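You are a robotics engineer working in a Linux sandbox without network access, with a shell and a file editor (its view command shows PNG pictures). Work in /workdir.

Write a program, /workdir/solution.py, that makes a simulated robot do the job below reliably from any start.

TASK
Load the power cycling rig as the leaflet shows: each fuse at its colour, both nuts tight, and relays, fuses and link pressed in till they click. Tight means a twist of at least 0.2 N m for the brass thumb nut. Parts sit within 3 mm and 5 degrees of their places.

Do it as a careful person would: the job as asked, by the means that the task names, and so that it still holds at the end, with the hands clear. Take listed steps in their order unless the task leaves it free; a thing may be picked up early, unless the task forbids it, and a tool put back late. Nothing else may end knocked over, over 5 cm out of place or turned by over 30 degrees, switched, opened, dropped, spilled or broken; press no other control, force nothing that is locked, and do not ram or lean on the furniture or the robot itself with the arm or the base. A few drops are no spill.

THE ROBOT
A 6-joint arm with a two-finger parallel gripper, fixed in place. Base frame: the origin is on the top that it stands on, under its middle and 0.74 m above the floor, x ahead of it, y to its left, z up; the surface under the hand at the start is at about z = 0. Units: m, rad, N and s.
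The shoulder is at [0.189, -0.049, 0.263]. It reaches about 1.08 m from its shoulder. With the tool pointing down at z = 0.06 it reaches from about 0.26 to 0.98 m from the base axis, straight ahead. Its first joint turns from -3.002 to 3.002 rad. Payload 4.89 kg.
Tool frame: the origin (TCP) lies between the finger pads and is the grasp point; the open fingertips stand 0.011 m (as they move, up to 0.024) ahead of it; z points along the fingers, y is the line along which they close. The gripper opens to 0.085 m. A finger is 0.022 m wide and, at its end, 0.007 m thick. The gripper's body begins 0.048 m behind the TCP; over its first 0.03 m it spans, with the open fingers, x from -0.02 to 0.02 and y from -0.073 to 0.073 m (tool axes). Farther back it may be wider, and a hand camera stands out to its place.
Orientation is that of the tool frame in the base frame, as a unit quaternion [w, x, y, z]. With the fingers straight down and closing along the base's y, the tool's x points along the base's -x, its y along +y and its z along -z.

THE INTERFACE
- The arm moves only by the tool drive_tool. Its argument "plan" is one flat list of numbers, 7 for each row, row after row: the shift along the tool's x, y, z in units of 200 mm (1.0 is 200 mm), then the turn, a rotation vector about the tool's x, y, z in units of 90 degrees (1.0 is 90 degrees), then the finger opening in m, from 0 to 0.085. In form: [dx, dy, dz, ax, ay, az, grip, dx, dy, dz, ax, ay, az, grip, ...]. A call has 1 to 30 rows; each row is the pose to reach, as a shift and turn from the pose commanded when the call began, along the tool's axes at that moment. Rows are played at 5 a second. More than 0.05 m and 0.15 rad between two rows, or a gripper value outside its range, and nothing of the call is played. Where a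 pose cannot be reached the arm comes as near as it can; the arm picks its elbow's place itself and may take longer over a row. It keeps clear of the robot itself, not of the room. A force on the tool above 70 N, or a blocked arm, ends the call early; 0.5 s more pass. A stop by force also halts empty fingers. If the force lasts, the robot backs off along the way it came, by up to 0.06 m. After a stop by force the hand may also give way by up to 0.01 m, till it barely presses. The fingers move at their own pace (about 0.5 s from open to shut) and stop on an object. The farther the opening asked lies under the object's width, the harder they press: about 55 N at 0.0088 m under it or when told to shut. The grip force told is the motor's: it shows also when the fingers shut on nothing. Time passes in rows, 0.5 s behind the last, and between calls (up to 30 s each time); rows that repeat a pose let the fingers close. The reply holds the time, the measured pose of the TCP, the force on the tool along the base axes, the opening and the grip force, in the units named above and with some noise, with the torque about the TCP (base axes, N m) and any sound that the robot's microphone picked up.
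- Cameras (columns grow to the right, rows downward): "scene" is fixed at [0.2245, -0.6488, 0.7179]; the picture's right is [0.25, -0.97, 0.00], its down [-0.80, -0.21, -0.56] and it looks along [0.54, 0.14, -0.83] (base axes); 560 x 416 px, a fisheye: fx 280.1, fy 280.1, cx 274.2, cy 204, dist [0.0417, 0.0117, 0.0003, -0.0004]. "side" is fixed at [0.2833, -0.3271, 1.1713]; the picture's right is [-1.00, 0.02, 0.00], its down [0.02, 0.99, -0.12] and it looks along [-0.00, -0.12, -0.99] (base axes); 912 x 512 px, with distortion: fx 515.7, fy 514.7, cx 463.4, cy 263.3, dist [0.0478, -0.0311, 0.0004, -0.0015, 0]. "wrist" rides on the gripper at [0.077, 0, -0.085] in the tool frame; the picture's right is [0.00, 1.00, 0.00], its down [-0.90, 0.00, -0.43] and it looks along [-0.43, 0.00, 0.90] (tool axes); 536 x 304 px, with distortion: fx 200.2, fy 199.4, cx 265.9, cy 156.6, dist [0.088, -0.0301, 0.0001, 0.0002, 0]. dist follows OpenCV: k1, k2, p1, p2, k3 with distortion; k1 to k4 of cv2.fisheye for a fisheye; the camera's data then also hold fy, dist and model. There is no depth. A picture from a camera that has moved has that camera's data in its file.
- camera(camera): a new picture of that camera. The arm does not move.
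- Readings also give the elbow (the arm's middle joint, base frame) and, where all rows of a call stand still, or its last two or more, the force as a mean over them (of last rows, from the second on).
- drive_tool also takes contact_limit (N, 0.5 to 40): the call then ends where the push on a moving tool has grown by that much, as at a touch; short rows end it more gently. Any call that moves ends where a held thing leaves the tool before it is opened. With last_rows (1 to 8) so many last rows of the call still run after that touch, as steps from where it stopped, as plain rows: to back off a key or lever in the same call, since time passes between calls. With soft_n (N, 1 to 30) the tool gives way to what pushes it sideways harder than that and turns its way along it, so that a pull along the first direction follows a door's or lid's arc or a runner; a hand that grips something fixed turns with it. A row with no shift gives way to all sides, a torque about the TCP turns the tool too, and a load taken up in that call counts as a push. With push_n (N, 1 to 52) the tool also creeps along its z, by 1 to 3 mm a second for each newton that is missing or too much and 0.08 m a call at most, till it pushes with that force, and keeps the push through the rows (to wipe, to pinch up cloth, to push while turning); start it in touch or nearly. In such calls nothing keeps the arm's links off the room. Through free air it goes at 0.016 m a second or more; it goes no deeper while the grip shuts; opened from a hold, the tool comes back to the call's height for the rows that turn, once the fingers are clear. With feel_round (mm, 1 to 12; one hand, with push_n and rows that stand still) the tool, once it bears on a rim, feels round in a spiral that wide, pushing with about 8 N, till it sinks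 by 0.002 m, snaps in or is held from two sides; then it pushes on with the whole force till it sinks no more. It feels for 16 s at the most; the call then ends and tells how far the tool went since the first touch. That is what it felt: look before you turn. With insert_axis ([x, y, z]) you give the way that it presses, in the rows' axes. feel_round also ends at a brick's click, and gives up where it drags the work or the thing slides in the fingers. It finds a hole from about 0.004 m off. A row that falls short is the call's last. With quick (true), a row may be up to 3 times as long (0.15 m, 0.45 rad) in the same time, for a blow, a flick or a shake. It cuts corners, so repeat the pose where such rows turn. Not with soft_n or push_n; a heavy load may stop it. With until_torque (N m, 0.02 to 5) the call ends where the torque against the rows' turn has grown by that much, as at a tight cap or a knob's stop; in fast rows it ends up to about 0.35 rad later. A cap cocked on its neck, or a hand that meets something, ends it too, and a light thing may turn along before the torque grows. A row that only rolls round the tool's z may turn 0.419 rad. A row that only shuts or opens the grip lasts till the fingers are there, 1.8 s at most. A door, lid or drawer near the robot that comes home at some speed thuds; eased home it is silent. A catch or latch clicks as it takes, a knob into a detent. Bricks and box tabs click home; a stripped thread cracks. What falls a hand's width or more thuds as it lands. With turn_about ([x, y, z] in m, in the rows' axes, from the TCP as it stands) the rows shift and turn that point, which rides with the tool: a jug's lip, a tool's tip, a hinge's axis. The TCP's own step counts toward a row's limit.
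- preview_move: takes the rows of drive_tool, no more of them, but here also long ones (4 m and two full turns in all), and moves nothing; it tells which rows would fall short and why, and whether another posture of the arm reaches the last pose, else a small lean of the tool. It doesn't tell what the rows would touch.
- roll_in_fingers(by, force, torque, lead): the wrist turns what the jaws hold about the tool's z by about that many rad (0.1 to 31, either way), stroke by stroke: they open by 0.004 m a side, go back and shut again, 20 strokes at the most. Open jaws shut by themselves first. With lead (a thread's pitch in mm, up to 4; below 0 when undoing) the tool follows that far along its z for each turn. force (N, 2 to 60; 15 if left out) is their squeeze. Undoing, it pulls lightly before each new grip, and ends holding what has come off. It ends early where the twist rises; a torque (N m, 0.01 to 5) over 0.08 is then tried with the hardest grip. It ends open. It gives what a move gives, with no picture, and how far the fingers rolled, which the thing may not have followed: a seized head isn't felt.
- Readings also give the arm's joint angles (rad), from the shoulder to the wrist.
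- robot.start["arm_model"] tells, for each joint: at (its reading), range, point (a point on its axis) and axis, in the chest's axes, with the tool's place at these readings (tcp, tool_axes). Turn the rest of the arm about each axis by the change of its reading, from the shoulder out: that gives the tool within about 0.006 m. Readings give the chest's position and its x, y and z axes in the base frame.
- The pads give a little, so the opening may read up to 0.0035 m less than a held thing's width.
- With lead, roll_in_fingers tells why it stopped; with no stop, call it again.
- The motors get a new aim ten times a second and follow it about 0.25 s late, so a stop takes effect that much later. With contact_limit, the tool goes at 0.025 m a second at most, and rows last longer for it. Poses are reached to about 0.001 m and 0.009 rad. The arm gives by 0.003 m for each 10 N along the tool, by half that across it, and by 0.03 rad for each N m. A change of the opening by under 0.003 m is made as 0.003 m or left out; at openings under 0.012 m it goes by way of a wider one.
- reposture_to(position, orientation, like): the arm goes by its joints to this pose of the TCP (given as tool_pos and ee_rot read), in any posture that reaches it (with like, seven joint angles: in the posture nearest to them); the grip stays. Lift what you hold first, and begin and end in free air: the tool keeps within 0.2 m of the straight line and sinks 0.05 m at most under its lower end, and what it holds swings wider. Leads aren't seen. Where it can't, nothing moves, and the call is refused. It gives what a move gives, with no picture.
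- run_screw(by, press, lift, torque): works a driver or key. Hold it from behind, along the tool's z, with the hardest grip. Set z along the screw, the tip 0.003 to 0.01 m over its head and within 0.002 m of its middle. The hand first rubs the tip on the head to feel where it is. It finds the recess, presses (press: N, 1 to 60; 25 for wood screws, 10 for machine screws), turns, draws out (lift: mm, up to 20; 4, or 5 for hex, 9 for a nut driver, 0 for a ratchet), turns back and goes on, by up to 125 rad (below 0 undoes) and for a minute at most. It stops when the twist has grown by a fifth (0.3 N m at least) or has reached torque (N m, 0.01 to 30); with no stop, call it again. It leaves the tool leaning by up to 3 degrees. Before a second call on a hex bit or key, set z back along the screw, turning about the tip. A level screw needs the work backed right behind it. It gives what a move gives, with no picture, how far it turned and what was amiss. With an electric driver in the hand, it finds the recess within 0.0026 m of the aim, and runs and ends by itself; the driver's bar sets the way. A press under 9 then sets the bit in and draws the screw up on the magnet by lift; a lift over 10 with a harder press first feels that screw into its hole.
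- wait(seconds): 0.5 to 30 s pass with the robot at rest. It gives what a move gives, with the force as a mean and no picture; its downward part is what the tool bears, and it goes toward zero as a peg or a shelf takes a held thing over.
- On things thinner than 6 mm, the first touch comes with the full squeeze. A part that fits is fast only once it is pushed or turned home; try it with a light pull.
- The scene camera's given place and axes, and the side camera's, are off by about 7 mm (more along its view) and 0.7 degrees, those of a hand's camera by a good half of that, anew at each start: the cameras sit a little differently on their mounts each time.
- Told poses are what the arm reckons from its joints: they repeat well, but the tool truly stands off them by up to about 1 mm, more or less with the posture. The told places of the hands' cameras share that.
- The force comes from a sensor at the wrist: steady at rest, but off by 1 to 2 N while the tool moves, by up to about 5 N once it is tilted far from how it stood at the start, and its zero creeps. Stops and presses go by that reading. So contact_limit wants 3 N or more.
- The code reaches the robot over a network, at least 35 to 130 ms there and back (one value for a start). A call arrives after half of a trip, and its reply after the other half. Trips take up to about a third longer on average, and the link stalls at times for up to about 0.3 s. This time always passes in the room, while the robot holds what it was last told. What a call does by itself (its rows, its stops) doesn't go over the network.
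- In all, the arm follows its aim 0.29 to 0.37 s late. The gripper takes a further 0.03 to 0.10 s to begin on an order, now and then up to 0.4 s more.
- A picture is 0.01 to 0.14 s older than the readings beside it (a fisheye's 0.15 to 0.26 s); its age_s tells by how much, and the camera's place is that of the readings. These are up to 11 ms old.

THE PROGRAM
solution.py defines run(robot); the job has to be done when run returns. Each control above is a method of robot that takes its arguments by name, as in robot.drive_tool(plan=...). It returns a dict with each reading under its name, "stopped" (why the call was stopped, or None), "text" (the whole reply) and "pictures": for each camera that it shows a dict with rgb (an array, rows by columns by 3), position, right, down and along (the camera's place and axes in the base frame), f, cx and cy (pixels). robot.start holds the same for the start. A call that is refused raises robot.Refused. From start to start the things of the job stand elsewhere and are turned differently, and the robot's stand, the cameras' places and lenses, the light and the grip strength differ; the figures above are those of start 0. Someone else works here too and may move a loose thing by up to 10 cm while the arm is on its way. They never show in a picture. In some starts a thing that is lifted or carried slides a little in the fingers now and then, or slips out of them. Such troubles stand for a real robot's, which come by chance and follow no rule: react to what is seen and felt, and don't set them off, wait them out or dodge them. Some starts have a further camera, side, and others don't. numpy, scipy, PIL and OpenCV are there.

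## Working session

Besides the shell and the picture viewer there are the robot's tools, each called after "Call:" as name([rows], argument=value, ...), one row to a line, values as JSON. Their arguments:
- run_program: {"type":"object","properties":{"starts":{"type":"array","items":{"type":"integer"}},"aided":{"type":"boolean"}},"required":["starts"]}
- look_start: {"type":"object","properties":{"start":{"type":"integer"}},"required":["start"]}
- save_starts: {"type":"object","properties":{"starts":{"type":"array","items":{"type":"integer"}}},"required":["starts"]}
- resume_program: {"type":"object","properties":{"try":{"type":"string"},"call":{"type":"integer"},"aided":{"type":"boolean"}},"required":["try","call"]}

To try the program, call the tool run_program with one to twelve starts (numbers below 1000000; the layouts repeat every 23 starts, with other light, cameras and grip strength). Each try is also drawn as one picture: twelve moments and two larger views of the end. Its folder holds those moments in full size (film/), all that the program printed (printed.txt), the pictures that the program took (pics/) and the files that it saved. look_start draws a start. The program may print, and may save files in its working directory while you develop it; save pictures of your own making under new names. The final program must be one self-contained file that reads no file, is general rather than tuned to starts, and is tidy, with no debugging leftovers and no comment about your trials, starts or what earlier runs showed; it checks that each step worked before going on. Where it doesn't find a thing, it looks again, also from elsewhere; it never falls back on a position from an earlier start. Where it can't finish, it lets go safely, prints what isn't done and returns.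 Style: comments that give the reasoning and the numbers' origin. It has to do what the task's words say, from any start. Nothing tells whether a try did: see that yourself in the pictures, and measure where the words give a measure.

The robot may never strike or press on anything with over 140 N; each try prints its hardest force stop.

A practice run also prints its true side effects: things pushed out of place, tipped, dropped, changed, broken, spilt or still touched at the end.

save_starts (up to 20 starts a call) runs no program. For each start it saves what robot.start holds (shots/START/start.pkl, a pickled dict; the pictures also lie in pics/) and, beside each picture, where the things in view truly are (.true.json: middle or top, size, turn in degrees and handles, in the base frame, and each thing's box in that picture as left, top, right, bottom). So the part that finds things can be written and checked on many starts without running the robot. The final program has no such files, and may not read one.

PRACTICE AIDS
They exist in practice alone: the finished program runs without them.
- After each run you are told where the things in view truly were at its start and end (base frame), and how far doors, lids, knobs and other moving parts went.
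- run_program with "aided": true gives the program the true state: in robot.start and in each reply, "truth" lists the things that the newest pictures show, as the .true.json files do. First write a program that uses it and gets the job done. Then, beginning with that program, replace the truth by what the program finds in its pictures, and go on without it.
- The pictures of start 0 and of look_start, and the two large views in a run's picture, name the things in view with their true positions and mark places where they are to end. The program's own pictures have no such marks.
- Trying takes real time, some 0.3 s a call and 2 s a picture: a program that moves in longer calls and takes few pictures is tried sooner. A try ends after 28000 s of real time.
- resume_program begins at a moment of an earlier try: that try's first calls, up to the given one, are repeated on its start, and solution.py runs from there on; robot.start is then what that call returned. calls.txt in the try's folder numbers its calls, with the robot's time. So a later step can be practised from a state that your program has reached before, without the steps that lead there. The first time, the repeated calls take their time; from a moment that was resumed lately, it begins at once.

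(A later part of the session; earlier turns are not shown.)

View /workdir/v/side0.png

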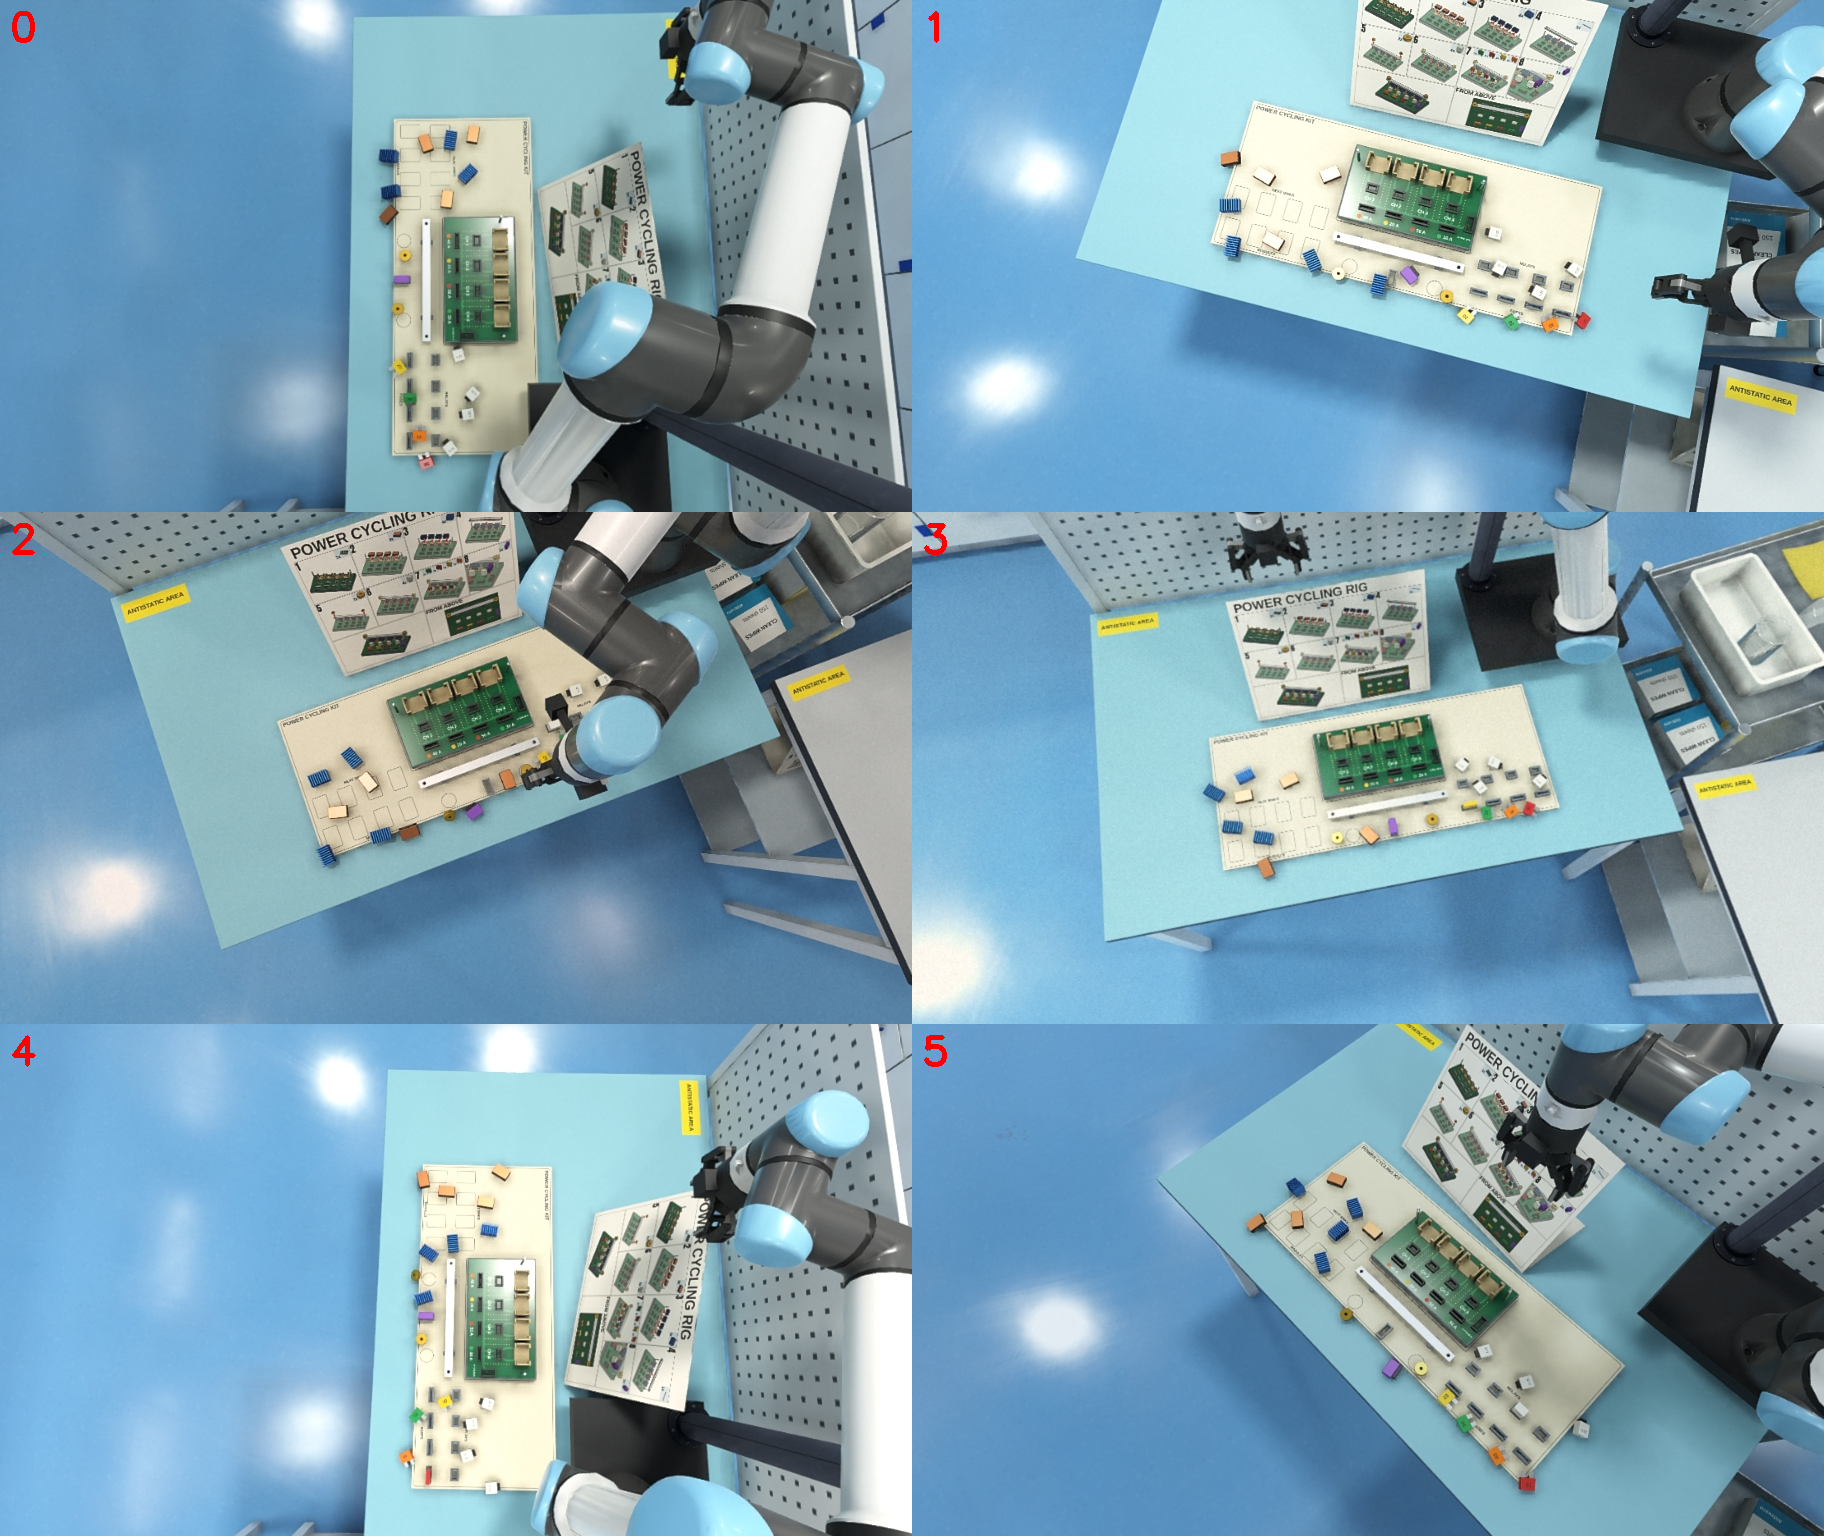

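View /workdir/v/scene0.png

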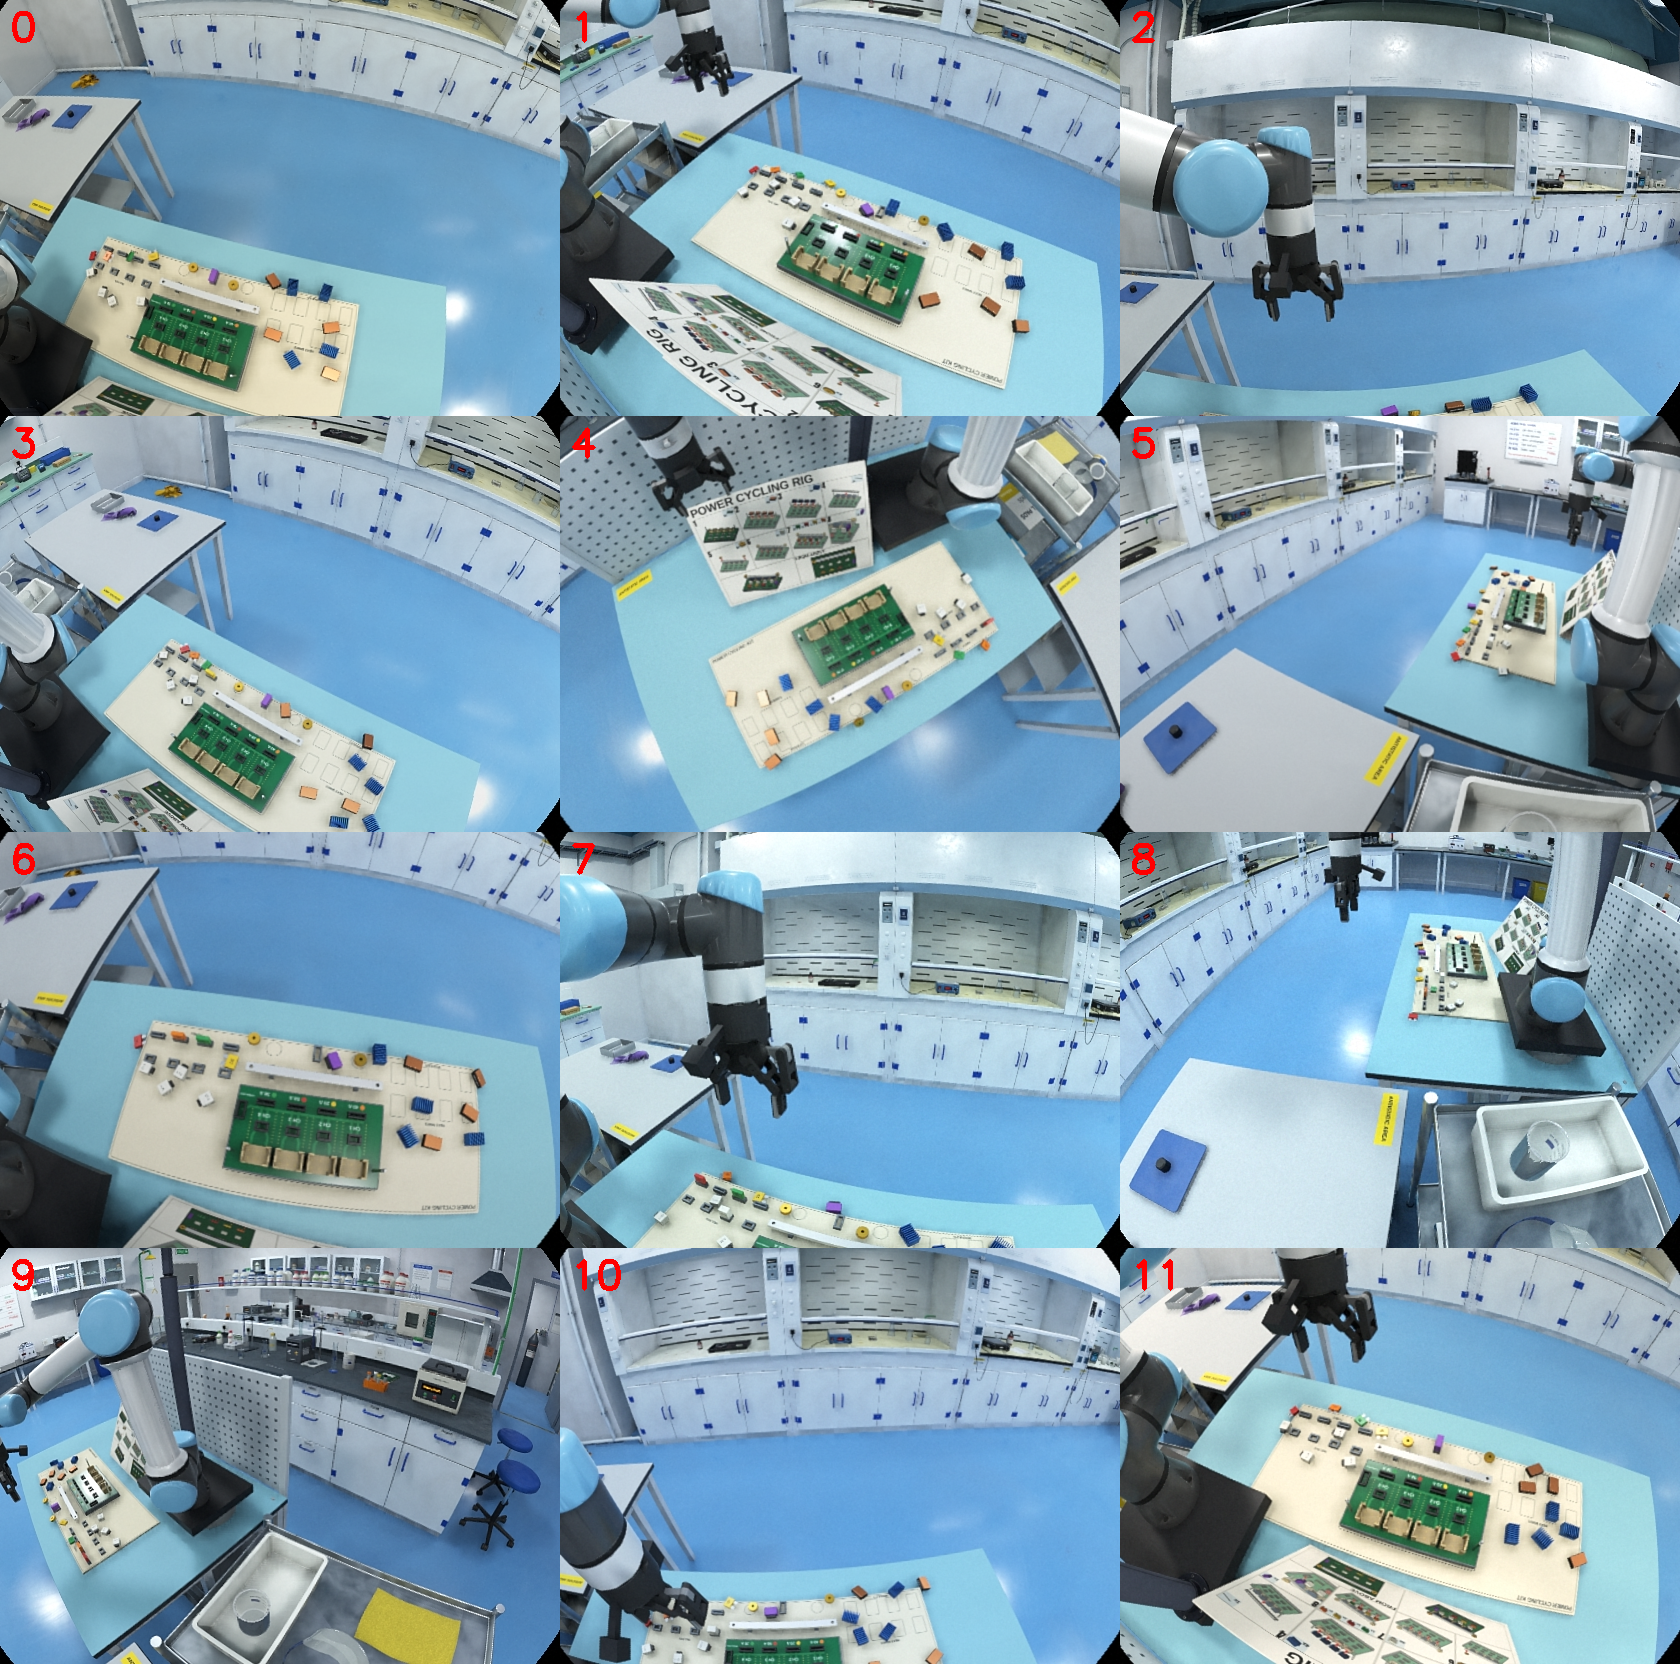

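View /workdir/v/side1.png

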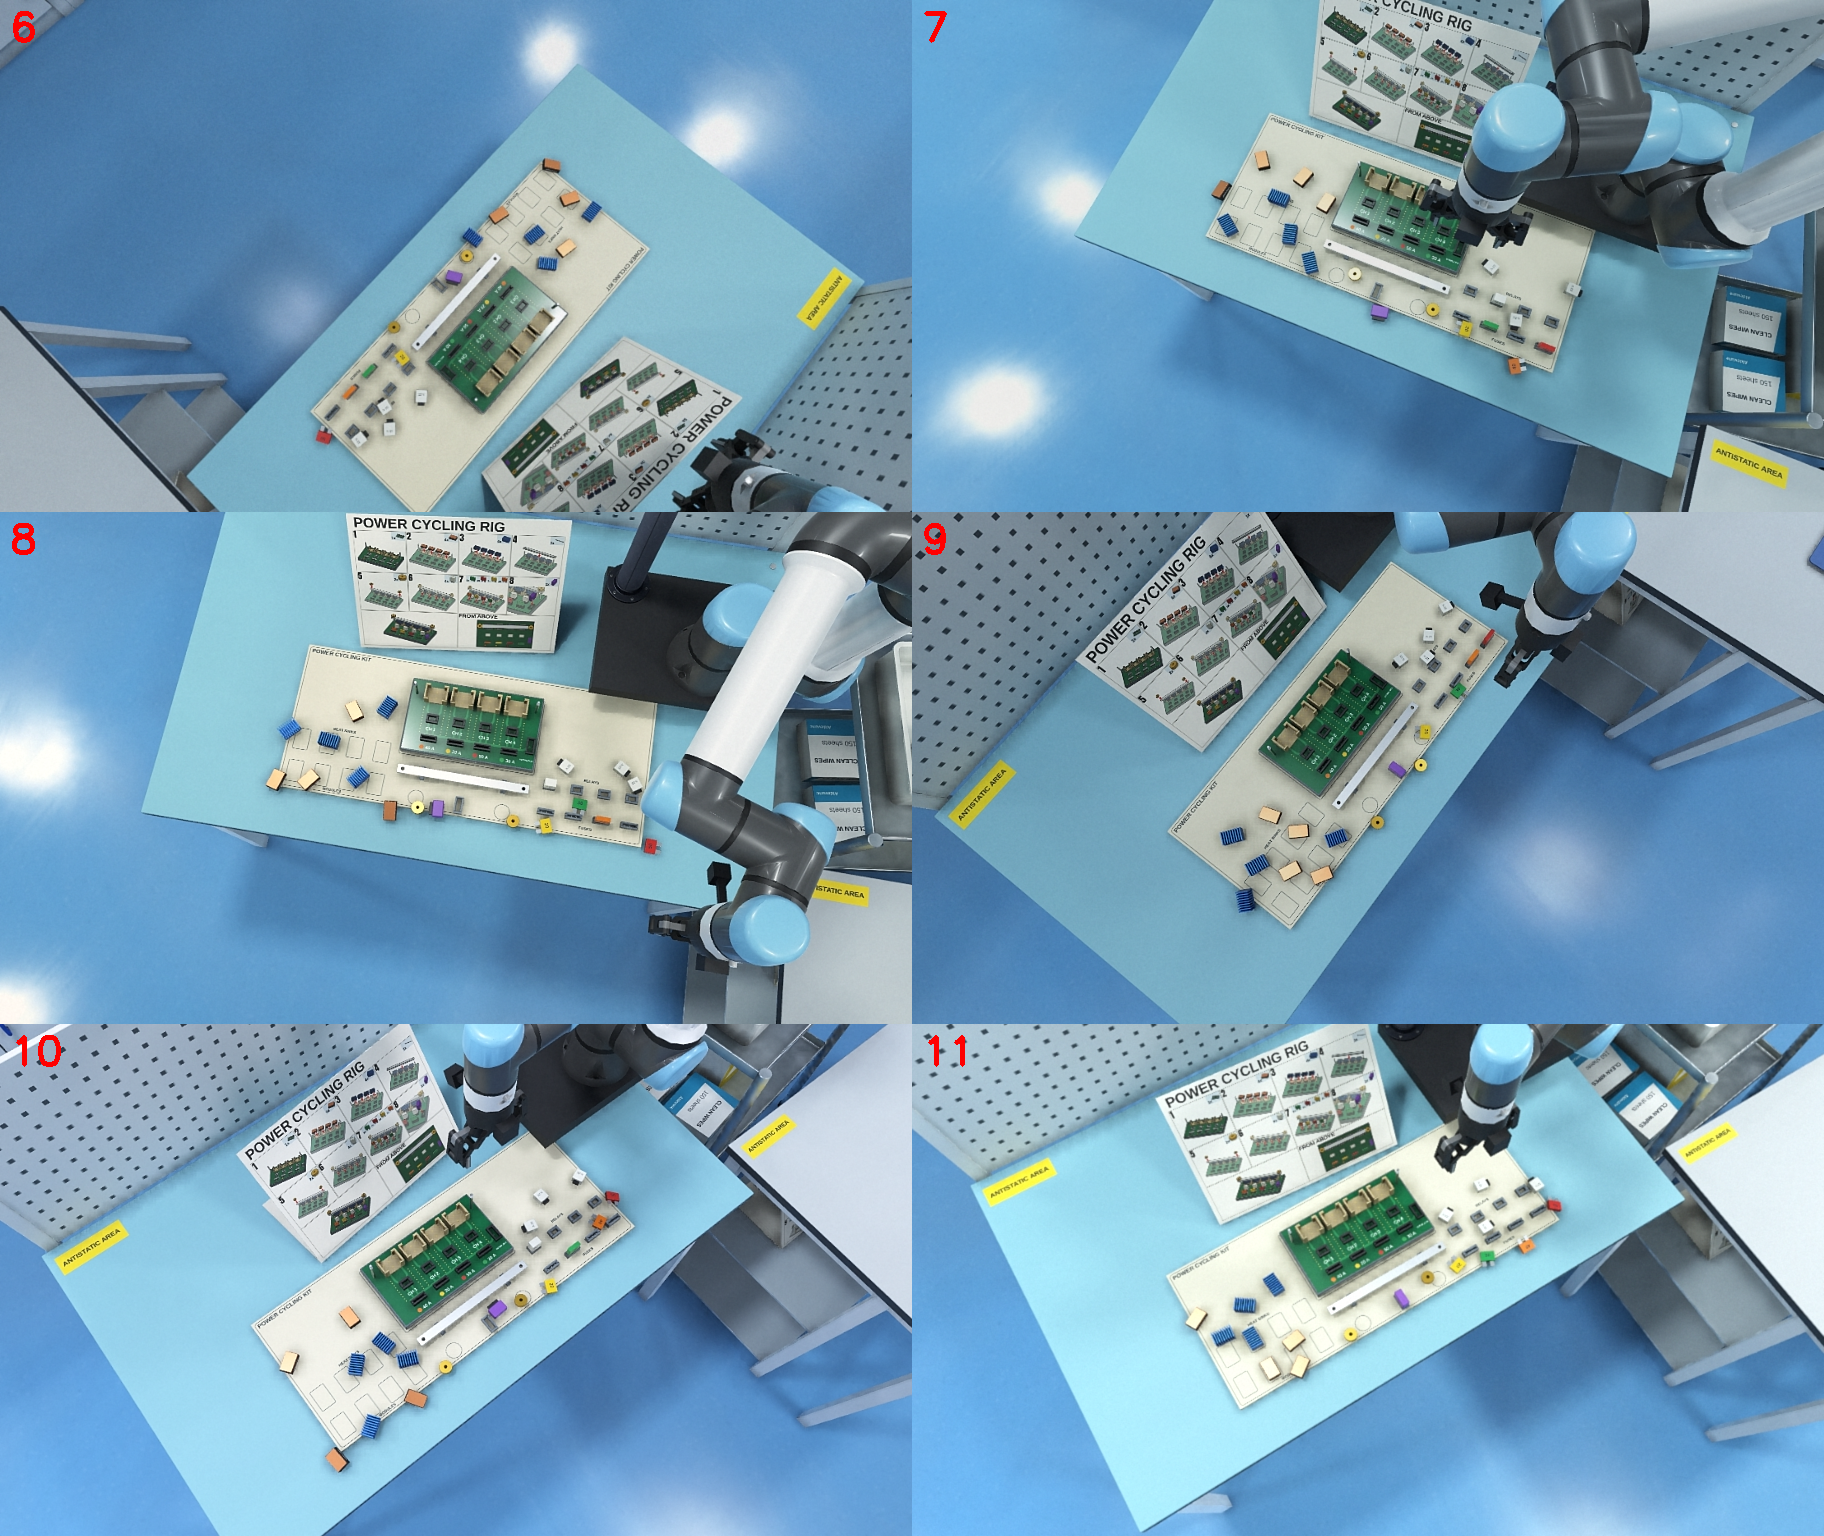

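```bash
cd /workdir; python3 -c "
import json,collections
names=collections.Counter()
for s in range(23):
    T={}
    for c in ['side','scene','wrist']:
        for t in json.load(open(f'shots/{s}/pics/000_{c}.true.json'))['things']:
            T[(t['name'],tuple(t.get('centre',t.get('top',[]))))]=t
    for t in T.values(): names[t['name'],tuple(t['size'])]+=1
    print(s,len(T),[ (t['centre'],t['yaw']) for t in T.values() if t['name']=='clamp bar'], 'tilts', [(t['name'].split()[-1][:3],t['tilt']) for t in T.values() if t['tilt'] not in (0,90) or (t['tilt']==0 and t['name'].split()[-1] in('relay','fuse'))])
print(names)
"
```

```text
0 16 [([0.364, -0.44, 0.021], 90.0)] tilts [('mod', 14), ('sin', 16), ('sin', 22), ('fus', 102)]
1 16 [([0.464, -0.54, 0.021], 90.0)] tilts [('mod', 15), ('fus', 104), ('fus', 102)]
2 16 [([0.364, -0.49, 0.021], 90.0)] tilts [('mod', 23), ('rel', 0), ('fus', 0), ('fus', 0)]
3 16 [([0.414, -0.49, 0.021], 90.0)] tilts [('mod', 13), ('fus', 0)]
4 16 [([0.414, -0.39, 0.021], 90.0)] tilts [('fus', 91), ('fus', 0)]
5 16 [([0.464, -0.54, 0.021], 90.0)] tilts [('mod', 17), ('sin', 20), ('rel', 0), ('fus', 104)]
6 16 [([0.414, -0.54, 0.021], 90.0)] tilts [('mod', 20), ('fus', 0), ('fus', 101)]
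7 16 [([0.364, -0.39, 0.021], 90.0)] tilts [('mod', 20), ('fus', 97), ('rel', 0), ('fus', 0)]
8 16 [([0.364, -0.44, 0.021], 90.0)] tilts [('mod', 14), ('rel', 0), ('fus', 0)]
9 16 [([0.414, -0.44, 0.021], 90.0)] tilts [('sin', 17), ('fus', 0), ('fus', 0)]
10 16 [([0.314, -0.54, 0.021], 90.0)] tilts [('mod', 16), ('mod', 18), ('rel', 0), ('fus', 102)]
11 16 [([0.364, -0.49, 0.021], 90.0)] tilts [('fus', 101), ('fus', 80)]
12 16 [([0.364, -0.49, 0.021], 90.0)] tilts [('mod', 13), ('mod', 16), ('sin', 16), ('fus', 0), ('rel', 0)]
13 16 [([0.514, -0.39, 0.021], 90.0)] tilts [('fus', 87), ('fus', 125)]
14 16 [([0.464, -0.54, 0.021], 90.0)] tilts [('mod', 21), ('rel', 0), ('rel', 0), ('fus', 74)]
15 16 [([0.314, -0.49, 0.021], 90.0)] tilts [('mod', 16), ('fus', 0), ('fus', 102)]
16 16 [([0.364, -0.44, 0.021], 90.0)] tilts [('mod', 22), ('sin', 17), ('fus', 78)]
17 16 [([0.364, -0.49, 0.021], 90.0)] tilts [('mod', 14), ('rel', 0), ('fus', 0)]
18 16 [([0.364, -0.44, 0.021], 90.0)] tilts [('mod', 24), ('rel', 0), ('fus', 78)]
19 16 [([0.414, -0.54, 0.021], 90.0)] tilts [('sin', 16), ('mod', 22), ('mod', 19), ('rel', 0), ('fus', 0), ('fus', 109), ('rel', 0)]
20 16 [([0.364, -0.54, 0.021], 90.0)] tilts [('fus', 86), ('fus', 84)]
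21 16 [([0.414, -0.54, 0.021], 90.0)] tilts [('mod', 17), ('rel', 0), ('fus', 0), ('fus', 0)]
22 16 [([0.414, -0.54, 0.021], 90.0)] tilts [('sin', 19), ('mod', 16)]
Counter({('test module', (0.04, 0.026, 0.014)): 92, ('heat sink', (0.04, 0.026, 0.022)): 92, ('plug-in relay', (0.023, 0.016, 0.032)): 92, ('clamp bar', (0.274, 0.018, 0.01)): 23, ('orange fuse', (0.029, 0.009, 0.032)): 23, ('yellow fuse', (0.029, 0.009, 0.032)): 23, ('red fuse', (0.029, 0.009, 0.032)): 23})
```

```bash
cd /workdir; cat > lib0.py <<'EOF'
import numpy as np, pickle, time
from scipy.spatial.transform import Rotation as Rot
np.set_printoptions(precision=4,suppress=True,linewidth=200)
def q2R(q): return Rot.from_quat([q[1],q[2],q[3],q[0]]).as_matrix()
def R2q(R):
    q=Rot.from_matrix(R).as_quat(); return [q[3],q[0],q[1],q[2]]
def Rz(a): return Rot.from_euler('z',a,degrees=True).as_matrix()
def Ry(a): return Rot.from_euler('y',a,degrees=True).as_matrix()
def Rx(a): return Rot.from_euler('x',a,degrees=True).as_matrix()
def down(yaw,pitch=0):
    # yaw: direction of tool x (camera side); pitch about tool y
    return Rz(yaw)@np.diag([1.,-1,-1])@Ry(pitch)
class Arm:
    def __init__(s,robot):
        s.r=robot; s.last=robot.start; s.p=np.array(s.last['tool_pos']); s.R=q2R(s.last['ee_rot']); s.g=0.085; s.shots=[]
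    def rows(s,p,R,g=None,step=0.045,astep=0.14,hold=0):
        g=s.g if g is None else g
        d=s.R.T@(np.array(p)-s.p); w=Rot.from_matrix(s.R.T@R).as_rotvec()
        n=max(1,int(np.ceil(max(np.linalg.norm(d)/step,np.linalg.norm(w)/astep))))
        return d,w,n,g
    def go(s,p,R=None,g=None,step=0.045,astep=0.14,hold=0,**kw):
        R=s.R if R is None else R
        while True:
            d,w,n,g=s.rows(p,R,g,step,astep)
            m=min(n,30-hold)
            plan=[]
            for i in list(range(1,m+1))+[m]*hold:
                plan+=list(d*i/n/0.2)+list(w*i/n/(np.pi/2))+[g]
            s.last=s.r.drive_tool(plan=[float(x) for x in plan],**kw)
            s.g=g
            if s.last['stopped']:
                print('STOP',s.last['stopped']); s.sync(); return s.last
            s.p=s.p+s.R@d*m/n; s.R=s.R@Rot.from_rotvec(w*m/n).as_matrix()
            if m==n: return s.last
    def sync(s):
        s.p=np.array(s.last['tool_pos']); s.R=q2R(s.last['ee_rot'])
    def shot(s,cam='wrist'):
        r=s.r.camera(camera=cam); s.shots.append(r); return r
EOF
cat > solution.py <<'EOF'
import sys,os
print(os.getcwd(),os.listdir('.'))
sys.path.insert(0,'/workdir')
from lib0 import *
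def run(robot):
    a=Arm(robot)
    print([m for m in dir(robot) if not m.startswith('_')])
    r=a.go([0.30,-0.65,0.32],down(180)); print(r['text'], list(r['pictures']))
    r=a.go([0.30,-0.55,0.30],down(270)); print(r['text'])
    r=a.go([0.25,-0.48,0.25],down(360,-25)); print(r['text'])
    r=a.shot(); print(r['text'])
    for y in (-0.6,-0.5,-0.4,-0.33):
        for x,z in ((0.13,0.21),(0.17,0.13)):
            r=a.go([x,y,z],down(360,-25),hold=2); print(r['tool_pos'],r['joint angles'])
            a.shot()
    pickle.dump(a.shots,open('shots.pkl','wb'))
EOF
```

```text
(no output)
```

Call:
run_program(starts=[0])

```text
start 0: the program ran to its end; ended at 23 s after 20 calls; force stops 0; side effects: none; picture: runs/003_start0/film.png
truly, at the start (base frame, m): test module middle [0.255, -0.777, 0.015], turned -100.0 degrees; heat sink middle [0.269, -0.682, 0.019], turned 45.0 degrees; test module middle [0.317, -0.624, 0.015], turned 83.0 degrees; heat sink middle [0.308, -0.762, 0.019], turned 80.0 degrees; test module middle [0.451, -0.59, 0.013], turned 46.0 degrees; heat sink middle [0.45, -0.727, 0.017], turned 171.0 degrees; test module middle [0.365, -0.757, 0.015], turned 109.0 degrees; heat sink middle [0.444, -0.642, 0.018], turned -174.0 degrees; clamp bar middle [0.364, -0.44, 0.021], turned 90.0 degrees; plug-in relay middle [0.295, -0.276, 0.016], turned -165.0 degrees; orange fuse middle [0.38, -0.107, 0.013], turned 176.0 degrees; plug-in relay middle [0.267, -0.187, 0.016], turned -45.0 degrees; yellow fuse middle [0.429, -0.245, 0.013], turned -54.0 degrees; plug-in relay middle [0.278, -0.147, 0.016], turned -82.0 degrees; red fuse middle [0.367, -0.05, 0.01], turned -161.0 degrees; plug-in relay middle [0.316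, -0.08, 0.016], turned -141.0 degrees
truly, at the end (base frame, m): test module middle [0.255, -0.777, 0.015], turned -100.0 degrees; heat sink middle [0.269, -0.682, 0.019], turned 45.0 degrees; test module middle [0.317, -0.624, 0.015], turned 83.0 degrees; heat sink middle [0.308, -0.762, 0.019], turned 80.0 degrees; test module middle [0.451, -0.59, 0.013], turned 46.0 degrees; heat sink middle [0.45, -0.727, 0.017], turned 171.0 degrees; test module middle [0.365, -0.757, 0.015], turned 109.0 degrees; heat sink middle [0.444, -0.642, 0.018], turned -174.0 degrees; clamp bar middle [0.364, -0.44, 0.021], turned 90.0 degrees; plug-in relay middle [0.295, -0.276, 0.016], turned -165.0 degrees; orange fuse middle [0.38, -0.107, 0.013], turned 176.0 degrees; plug-in relay middle [0.267, -0.187, 0.016], turned -45.0 degrees; yellow fuse middle [0.429, -0.245, 0.013], turned -54.0 degrees; plug-in relay middle [0.278, -0.147, 0.016], turned -82.0 degrees; red fuse middle [0.367, -0.05, 0.01], turned -161.0 degrees; plug-in relay middle [0.316, -0.08, 0.016], turned -141.0 degrees
/workdir/runs/003_start0 ['.link', 'solution.py', 'printed.txt', 'pics']
['Refused', 'start']
time: 2.9
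tool_pos: [0.3007, -0.6504, 0.3199]
ee_rot: [-0.001, 0.0, 1.0, 0.0]
ft_force: [0.0, -0.4, -0.1]
wrist_torque: [0.04, -0.02, -0.01]
opening: 0.085
grip_force: 0.0
joint angles: [-1.41, 0.48, 0.0, 1.292, 1.772, 1.573, -1.41]
elbow: [0.098, -0.1931, 0.6401]
joints allow a turn about the tool's z of: [4.363, -1.571]
chest position: [0.0, 0.0, 0.263]
chest axes: [[1.0, 0.0002, 0.0], [-0.0002, 1.0, 0.0], [0.0, 0.0, 1.0]] []
time: 6.1
tool_pos: [0.3004, -0.5496, 0.2996]
ee_rot: [-0.001, 0.708, -0.706, 0.002]
ft_force: [-0.2, -0.8, -0.2]
wrist_torque: [0.13, -0.07, 0.02]
opening: 0.085
grip_force: 0.0
joint angles: [-1.384, 0.272, 0.0, 1.639, 1.915, 1.567, -2.958]
elbow: [0.0881, -0.1109, 0.6718]
joints allow a turn about the tool's z of: [5.934, 0.0]
chest position: [0.0, 0.0, 0.263]
chest axes: [[1.0, 0.0, 0.0], [0.0, 1.0, 0.0], [0.0, 0.0, 1.0]]
time: 7.2
tool_pos: [0.2981, -0.544, 0.2954]
ee_rot: [0.002, 0.746, -0.665, -0.022]
ft_force: [0.2, -0.5, 0.2]
wrist_torque: [0.06, 0.03, -0.01]
opening: 0.085
grip_force: 0.0
joint angles: [-1.374, 0.283, 0.0, 1.628, 1.878, 1.599, -3.058]
elbow: [0.0901, -0.1149, 0.6711]
out of reach, approached as far as the arm can: row 2 (row 2: joint 6 at its end (1 is at the shoulder); short by 0.009 m and 0.14 rad)
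joints allow a turn about the tool's z of: [6.109, 0.0]
chest position: [0.0, 0.0, 0.263]
chest axes: [[1.0, 0.0, 0.0], [0.0, 1.0, 0.0], [0.0, 0.0, 1.0]]
taken
[0.2904, -0.538, 0.2905] [-1.382, 0.267, 0.0, 1.662, 1.897, 1.606, -3.058]
[0.2954, -0.6068, 0.2324] [-1.395, 0.466, 0.0, 1.539, 1.974, 1.606, -3.061]
[0.3894, -0.5272, 0.2863] [-1.218, 0.356, 0.0, 1.552, 1.869, 1.6, -2.894]
[0.395, -0.596, 0.2286] [-1.244, 0.545, 0.0, 1.426, 1.934, 1.602, -2.92]
[0.4885, -0.5167, 0.2831] [-1.07, 0.473, 0.0, 1.389, 1.82, 1.595, -2.747]
[0.494, -0.5854, 0.2248] [-1.11, 0.651, 0.0, 1.258, 1.869, 1.597, -2.786]
[0.5585, -0.5096, 0.2806] [-0.979, 0.574, 0.0, 1.237, 1.768, 1.592, -2.655]
[0.5637, -0.5779, 0.2221] [-1.023, 0.747, 0.0, 1.098, 1.803, 1.592, -2.698]
```

```bash
cd /workdir; cat > solution.py <<'EOF'
import sys,os
sys.path.insert(0,'/workdir')
from lib0 import *
def run(robot):
    a=Arm(robot)
    r=a.go([0.30,-0.65,0.32],down(180))
    r=a.go([0.30,-0.55,0.30],down(90))
    r=a.go([0.25,-0.48,0.25],down(0,-25)); print(r['text'])
    r=a.shot()
    for y in (-0.62,-0.53,-0.44,-0.35):
        for x,z in ((0.11,0.22),(0.16,0.14)):
            r=a.go([x,y,z],down(0,-25),hold=2); print(r['tool_pos'],r['joint angles'])
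            a.shot()
    pickle.dump(a.shots,open('shots.pkl','wb'))
EOF
```

```text
(no output)
```

Call:
run_program(starts=[0])

```text
start 0: the program ran to its end; ended at 25 s after 20 calls; force stops 0; side effects: none; picture: runs/004_start0/film.png
truly, at the start (base frame, m): test module middle [0.255, -0.777, 0.015], turned -100.0 degrees; heat sink middle [0.269, -0.682, 0.019], turned 45.0 degrees; test module middle [0.317, -0.624, 0.015], turned 83.0 degrees; heat sink middle [0.308, -0.762, 0.019], turned 80.0 degrees; test module middle [0.451, -0.59, 0.013], turned 46.0 degrees; heat sink middle [0.45, -0.727, 0.017], turned 171.0 degrees; test module middle [0.365, -0.757, 0.015], turned 109.0 degrees; heat sink middle [0.444, -0.642, 0.018], turned -174.0 degrees; clamp bar middle [0.364, -0.44, 0.021], turned 90.0 degrees; plug-in relay middle [0.295, -0.276, 0.016], turned -165.0 degrees; orange fuse middle [0.38, -0.107, 0.013], turned 176.0 degrees; plug-in relay middle [0.267, -0.187, 0.016], turned -45.0 degrees; yellow fuse middle [0.429, -0.245, 0.013], turned -54.0 degrees; plug-in relay middle [0.278, -0.147, 0.016], turned -82.0 degrees; red fuse middle [0.367, -0.05, 0.01], turned -161.0 degrees; plug-in relay middle [0.316, -0.08, 0.016], turned -141.0 degrees
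truly, at the end (base frame, m): test module middle [0.255, -0.777, 0.015], turned -100.0 degrees; heat sink middle [0.269, -0.682, 0.019], turned 45.0 degrees; test module middle [0.317, -0.624, 0.015], turned 83.0 degrees; heat sink middle [0.308, -0.762, 0.019], turned 80.0 degrees; test module middle [0.451, -0.59, 0.013], turned 46.0 degrees; heat sink middle [0.45, -0.727, 0.017], turned 171.0 degrees; test module middle [0.365, -0.757, 0.015], turned 109.0 degrees; heat sink middle [0.444, -0.642, 0.018], turned -174.0 degrees; clamp bar middle [0.364, -0.44, 0.021], turned 90.0 degrees; plug-in relay middle [0.295, -0.276, 0.016], turned -165.0 degrees; orange fuse middle [0.38, -0.107, 0.013], turned 176.0 degrees; plug-in relay middle [0.267, -0.187, 0.016], turned -45.0 degrees; yellow fuse middle [0.429, -0.245, 0.013], turned -54.0 degrees; plug-in relay middle [0.278, -0.147, 0.016], turned -82.0 degrees; red fuse middle [0.367, -0.05, 0.01], turned -161.0 degrees; plug-in relay middle [0.316, -0.08, 0.016], turned -141.0 degrees
time: 9.2
tool_pos: [0.2502, -0.48, 0.25]
ee_rot: [0.0, 0.976, -0.001, -0.219]
ft_force: [0.1, -0.9, -0.8]
wrist_torque: [0.13, 0.09, -0.04]
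opening: 0.085
grip_force: 0.0
joint angles: [-1.264, 0.251, 0.0, 1.831, 1.939, 1.99, 1.909]
elbow: [0.0991, -0.0989, 0.6751]
joints allow a turn about the tool's z of: [1.047, -4.887]
chest position: [0.0, 0.0, 0.263]
chest axes: [[1.0, 0.0, 0.0], [0.0, 1.0, 0.0], [0.0, 0.0, 1.0]]
[0.11, -0.6201, 0.2198] [-1.541, 0.461, 0.0, 1.655, 2.101, 2.005, 1.604]
[0.1601, -0.6199, 0.1397] [-1.463, 0.592, 0.0, 1.676, 2.217, 2.004, 1.691]
[0.1108, -0.5303, 0.22] [-1.536, 0.281, 0.0, 1.916, 2.183, 2.005, 1.611]
[0.1606, -0.5303, 0.1397] [-1.443, 0.438, 0.0, 1.939, 2.318, 2.002, 1.712]
[0.1106, -0.44, 0.2196] [-1.529, 0.094, 0.0, 2.152, 2.227, 2.005, 1.618]
[0.1605, -0.4398, 0.1399] [-1.419, 0.283, 0.0, 2.178, 2.391, 2.002, 1.738]
[0.1102, -0.35, 0.2199] [-1.518, -0.119, 0.0, 2.36, 2.218, 2.005, 1.63]
[0.1598, -0.3501, 0.14] [-1.386, 0.12, 0.0, 2.393, 2.428, 1.998, 1.777]
```

```bash
cd /workdir; ls runs/004_start0 runs/004_start0/*/; cat runs/004_start0/calls.txt | head -5; python3 -c "
import pickle, numpy as np, cv2
S=pickle.load(open('runs/004_start0/shots.pkl','rb'))
print(S[0].keys()); print({k:v for k,v in S[0]['pictures']['wrist'].items() if k!='rgb'})
ims=[s['pictures']['wrist']['rgb'][:,:,::-1] for s in S]
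cv2.imwrite('v/a.png',np.vstack([np.hstack(ims[3*r:3*r+3]) for r in range(3)]))
"
```

```text
runs/004_start0:
calls.txt
film
film.png
pics
printed.txt
shots.pkl
solution.py

runs/004_start0/film/:
00_0s.png
01_0s.png
02_6s.png
03_6s.png
04_12s.png
05_12s.png
06_17s.png
07_17s.png
08_23s.png
09_23s.png
10_25s.png
11_25s.png

runs/004_start0/pics/:
000_scene.json
000_scene.png
000_side.json
000_side.png
000_wrist.json
000_wrist.png
005_wrist.json
005_wrist.png
008_wrist.json
008_wrist.png
010_wrist.json
010_wrist.png
012_wrist.json
012_wrist.png
015_wrist.json
015_wrist.png
017_wrist.json
017_wrist.png
019_wrist.json
019_wrist.png
022_wrist.json
022_wrist.png
024_wrist.json
024_wrist.png
1 2.9 s drive_tool
2 6.0 s drive_tool
3 9.2 s drive_tool
4 9.4 s camera
5 11.5 s drive_tool
dict_keys(['stopped', 'text', 'taken', 'pictures'])
{'position': array([ 0.3547, -0.4802,  0.293 ]), 'right': array([ 2.0e-04, -1.0e+00, -1.7e-03]), 'down': array([-0.6321, -0.0014,  0.7749]), 'along': array([-0.7749,  0.0009, -0.6321]), 'f': 200.2, 'cx': 265.9, 'cy': 156.6, 'fy': 199.4, 'dist': array([ 0.088 , -0.0301,  0.0001,  0.0002,  0.    ]), 'model': 'radial', 'age_s': 0.032}
```

View /workdir/v/a.png

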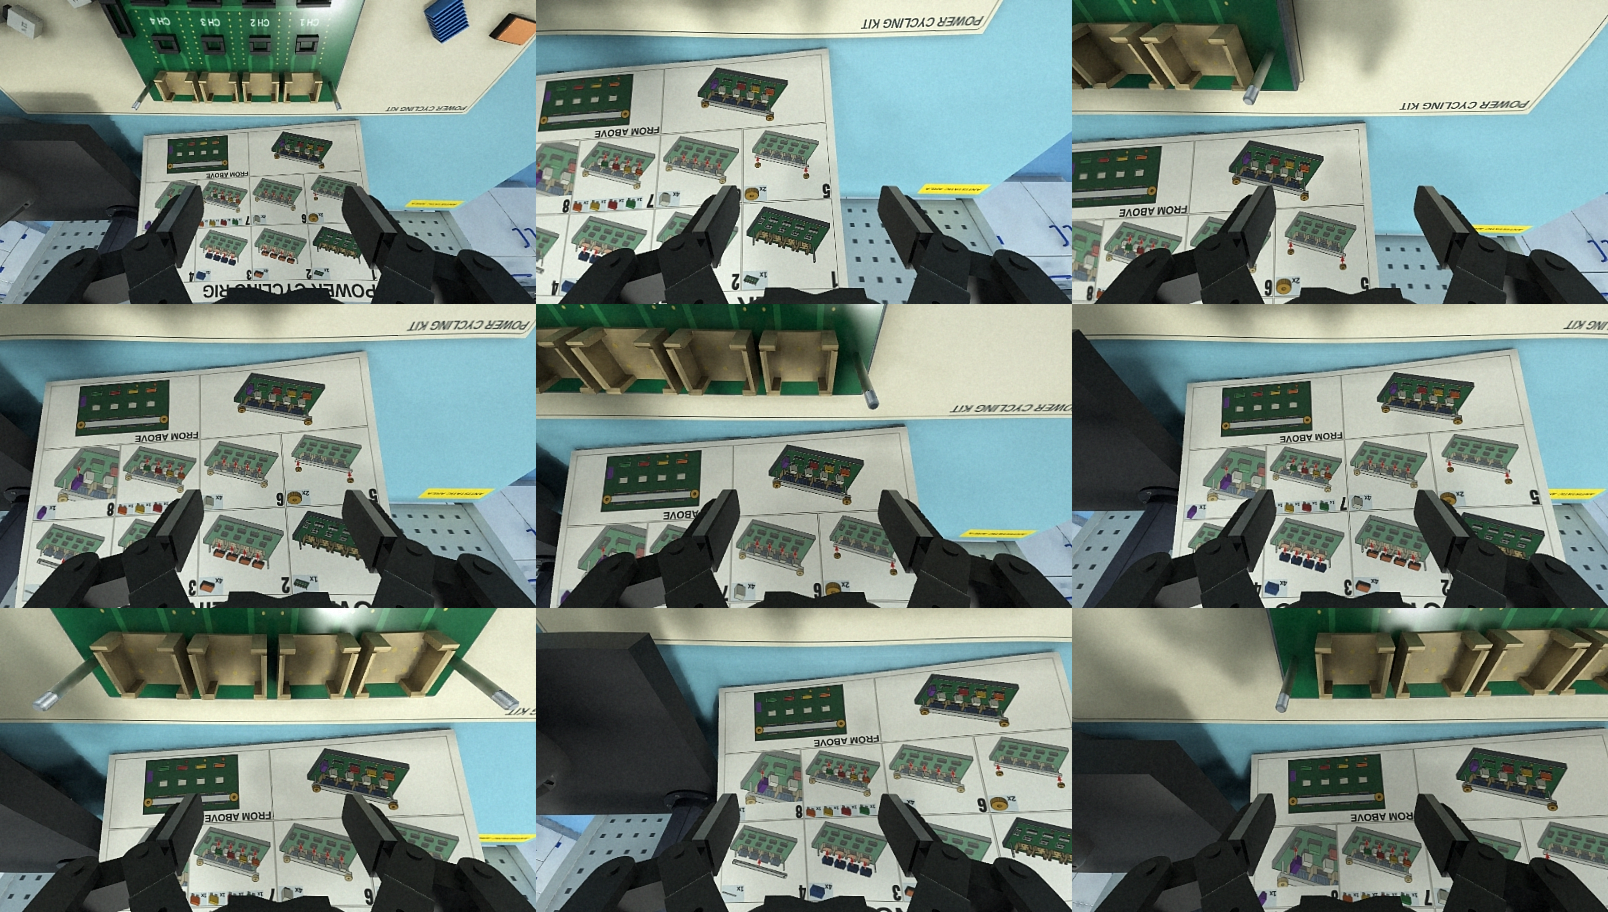

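```bash
cd /workdir; python3 -c "
import pickle, numpy as np, cv2
S=pickle.load(open('runs/004_start0/shots.pkl','rb'))
ims=[s['pictures']['wrist']['rgb'][:,:,::-1] for s in S]
a=ims[5][40:304,90:480][::-1,::-1]; b=ims[7][40:304,146:536][::-1,::-1]
cv2.imwrite('v/a.png',cv2.resize(np.vstack([a,b]),None,fx=3.5,fy=3.5,interpolation=cv2.INTER_CUBIC))
"
```

```text
(no output)
```

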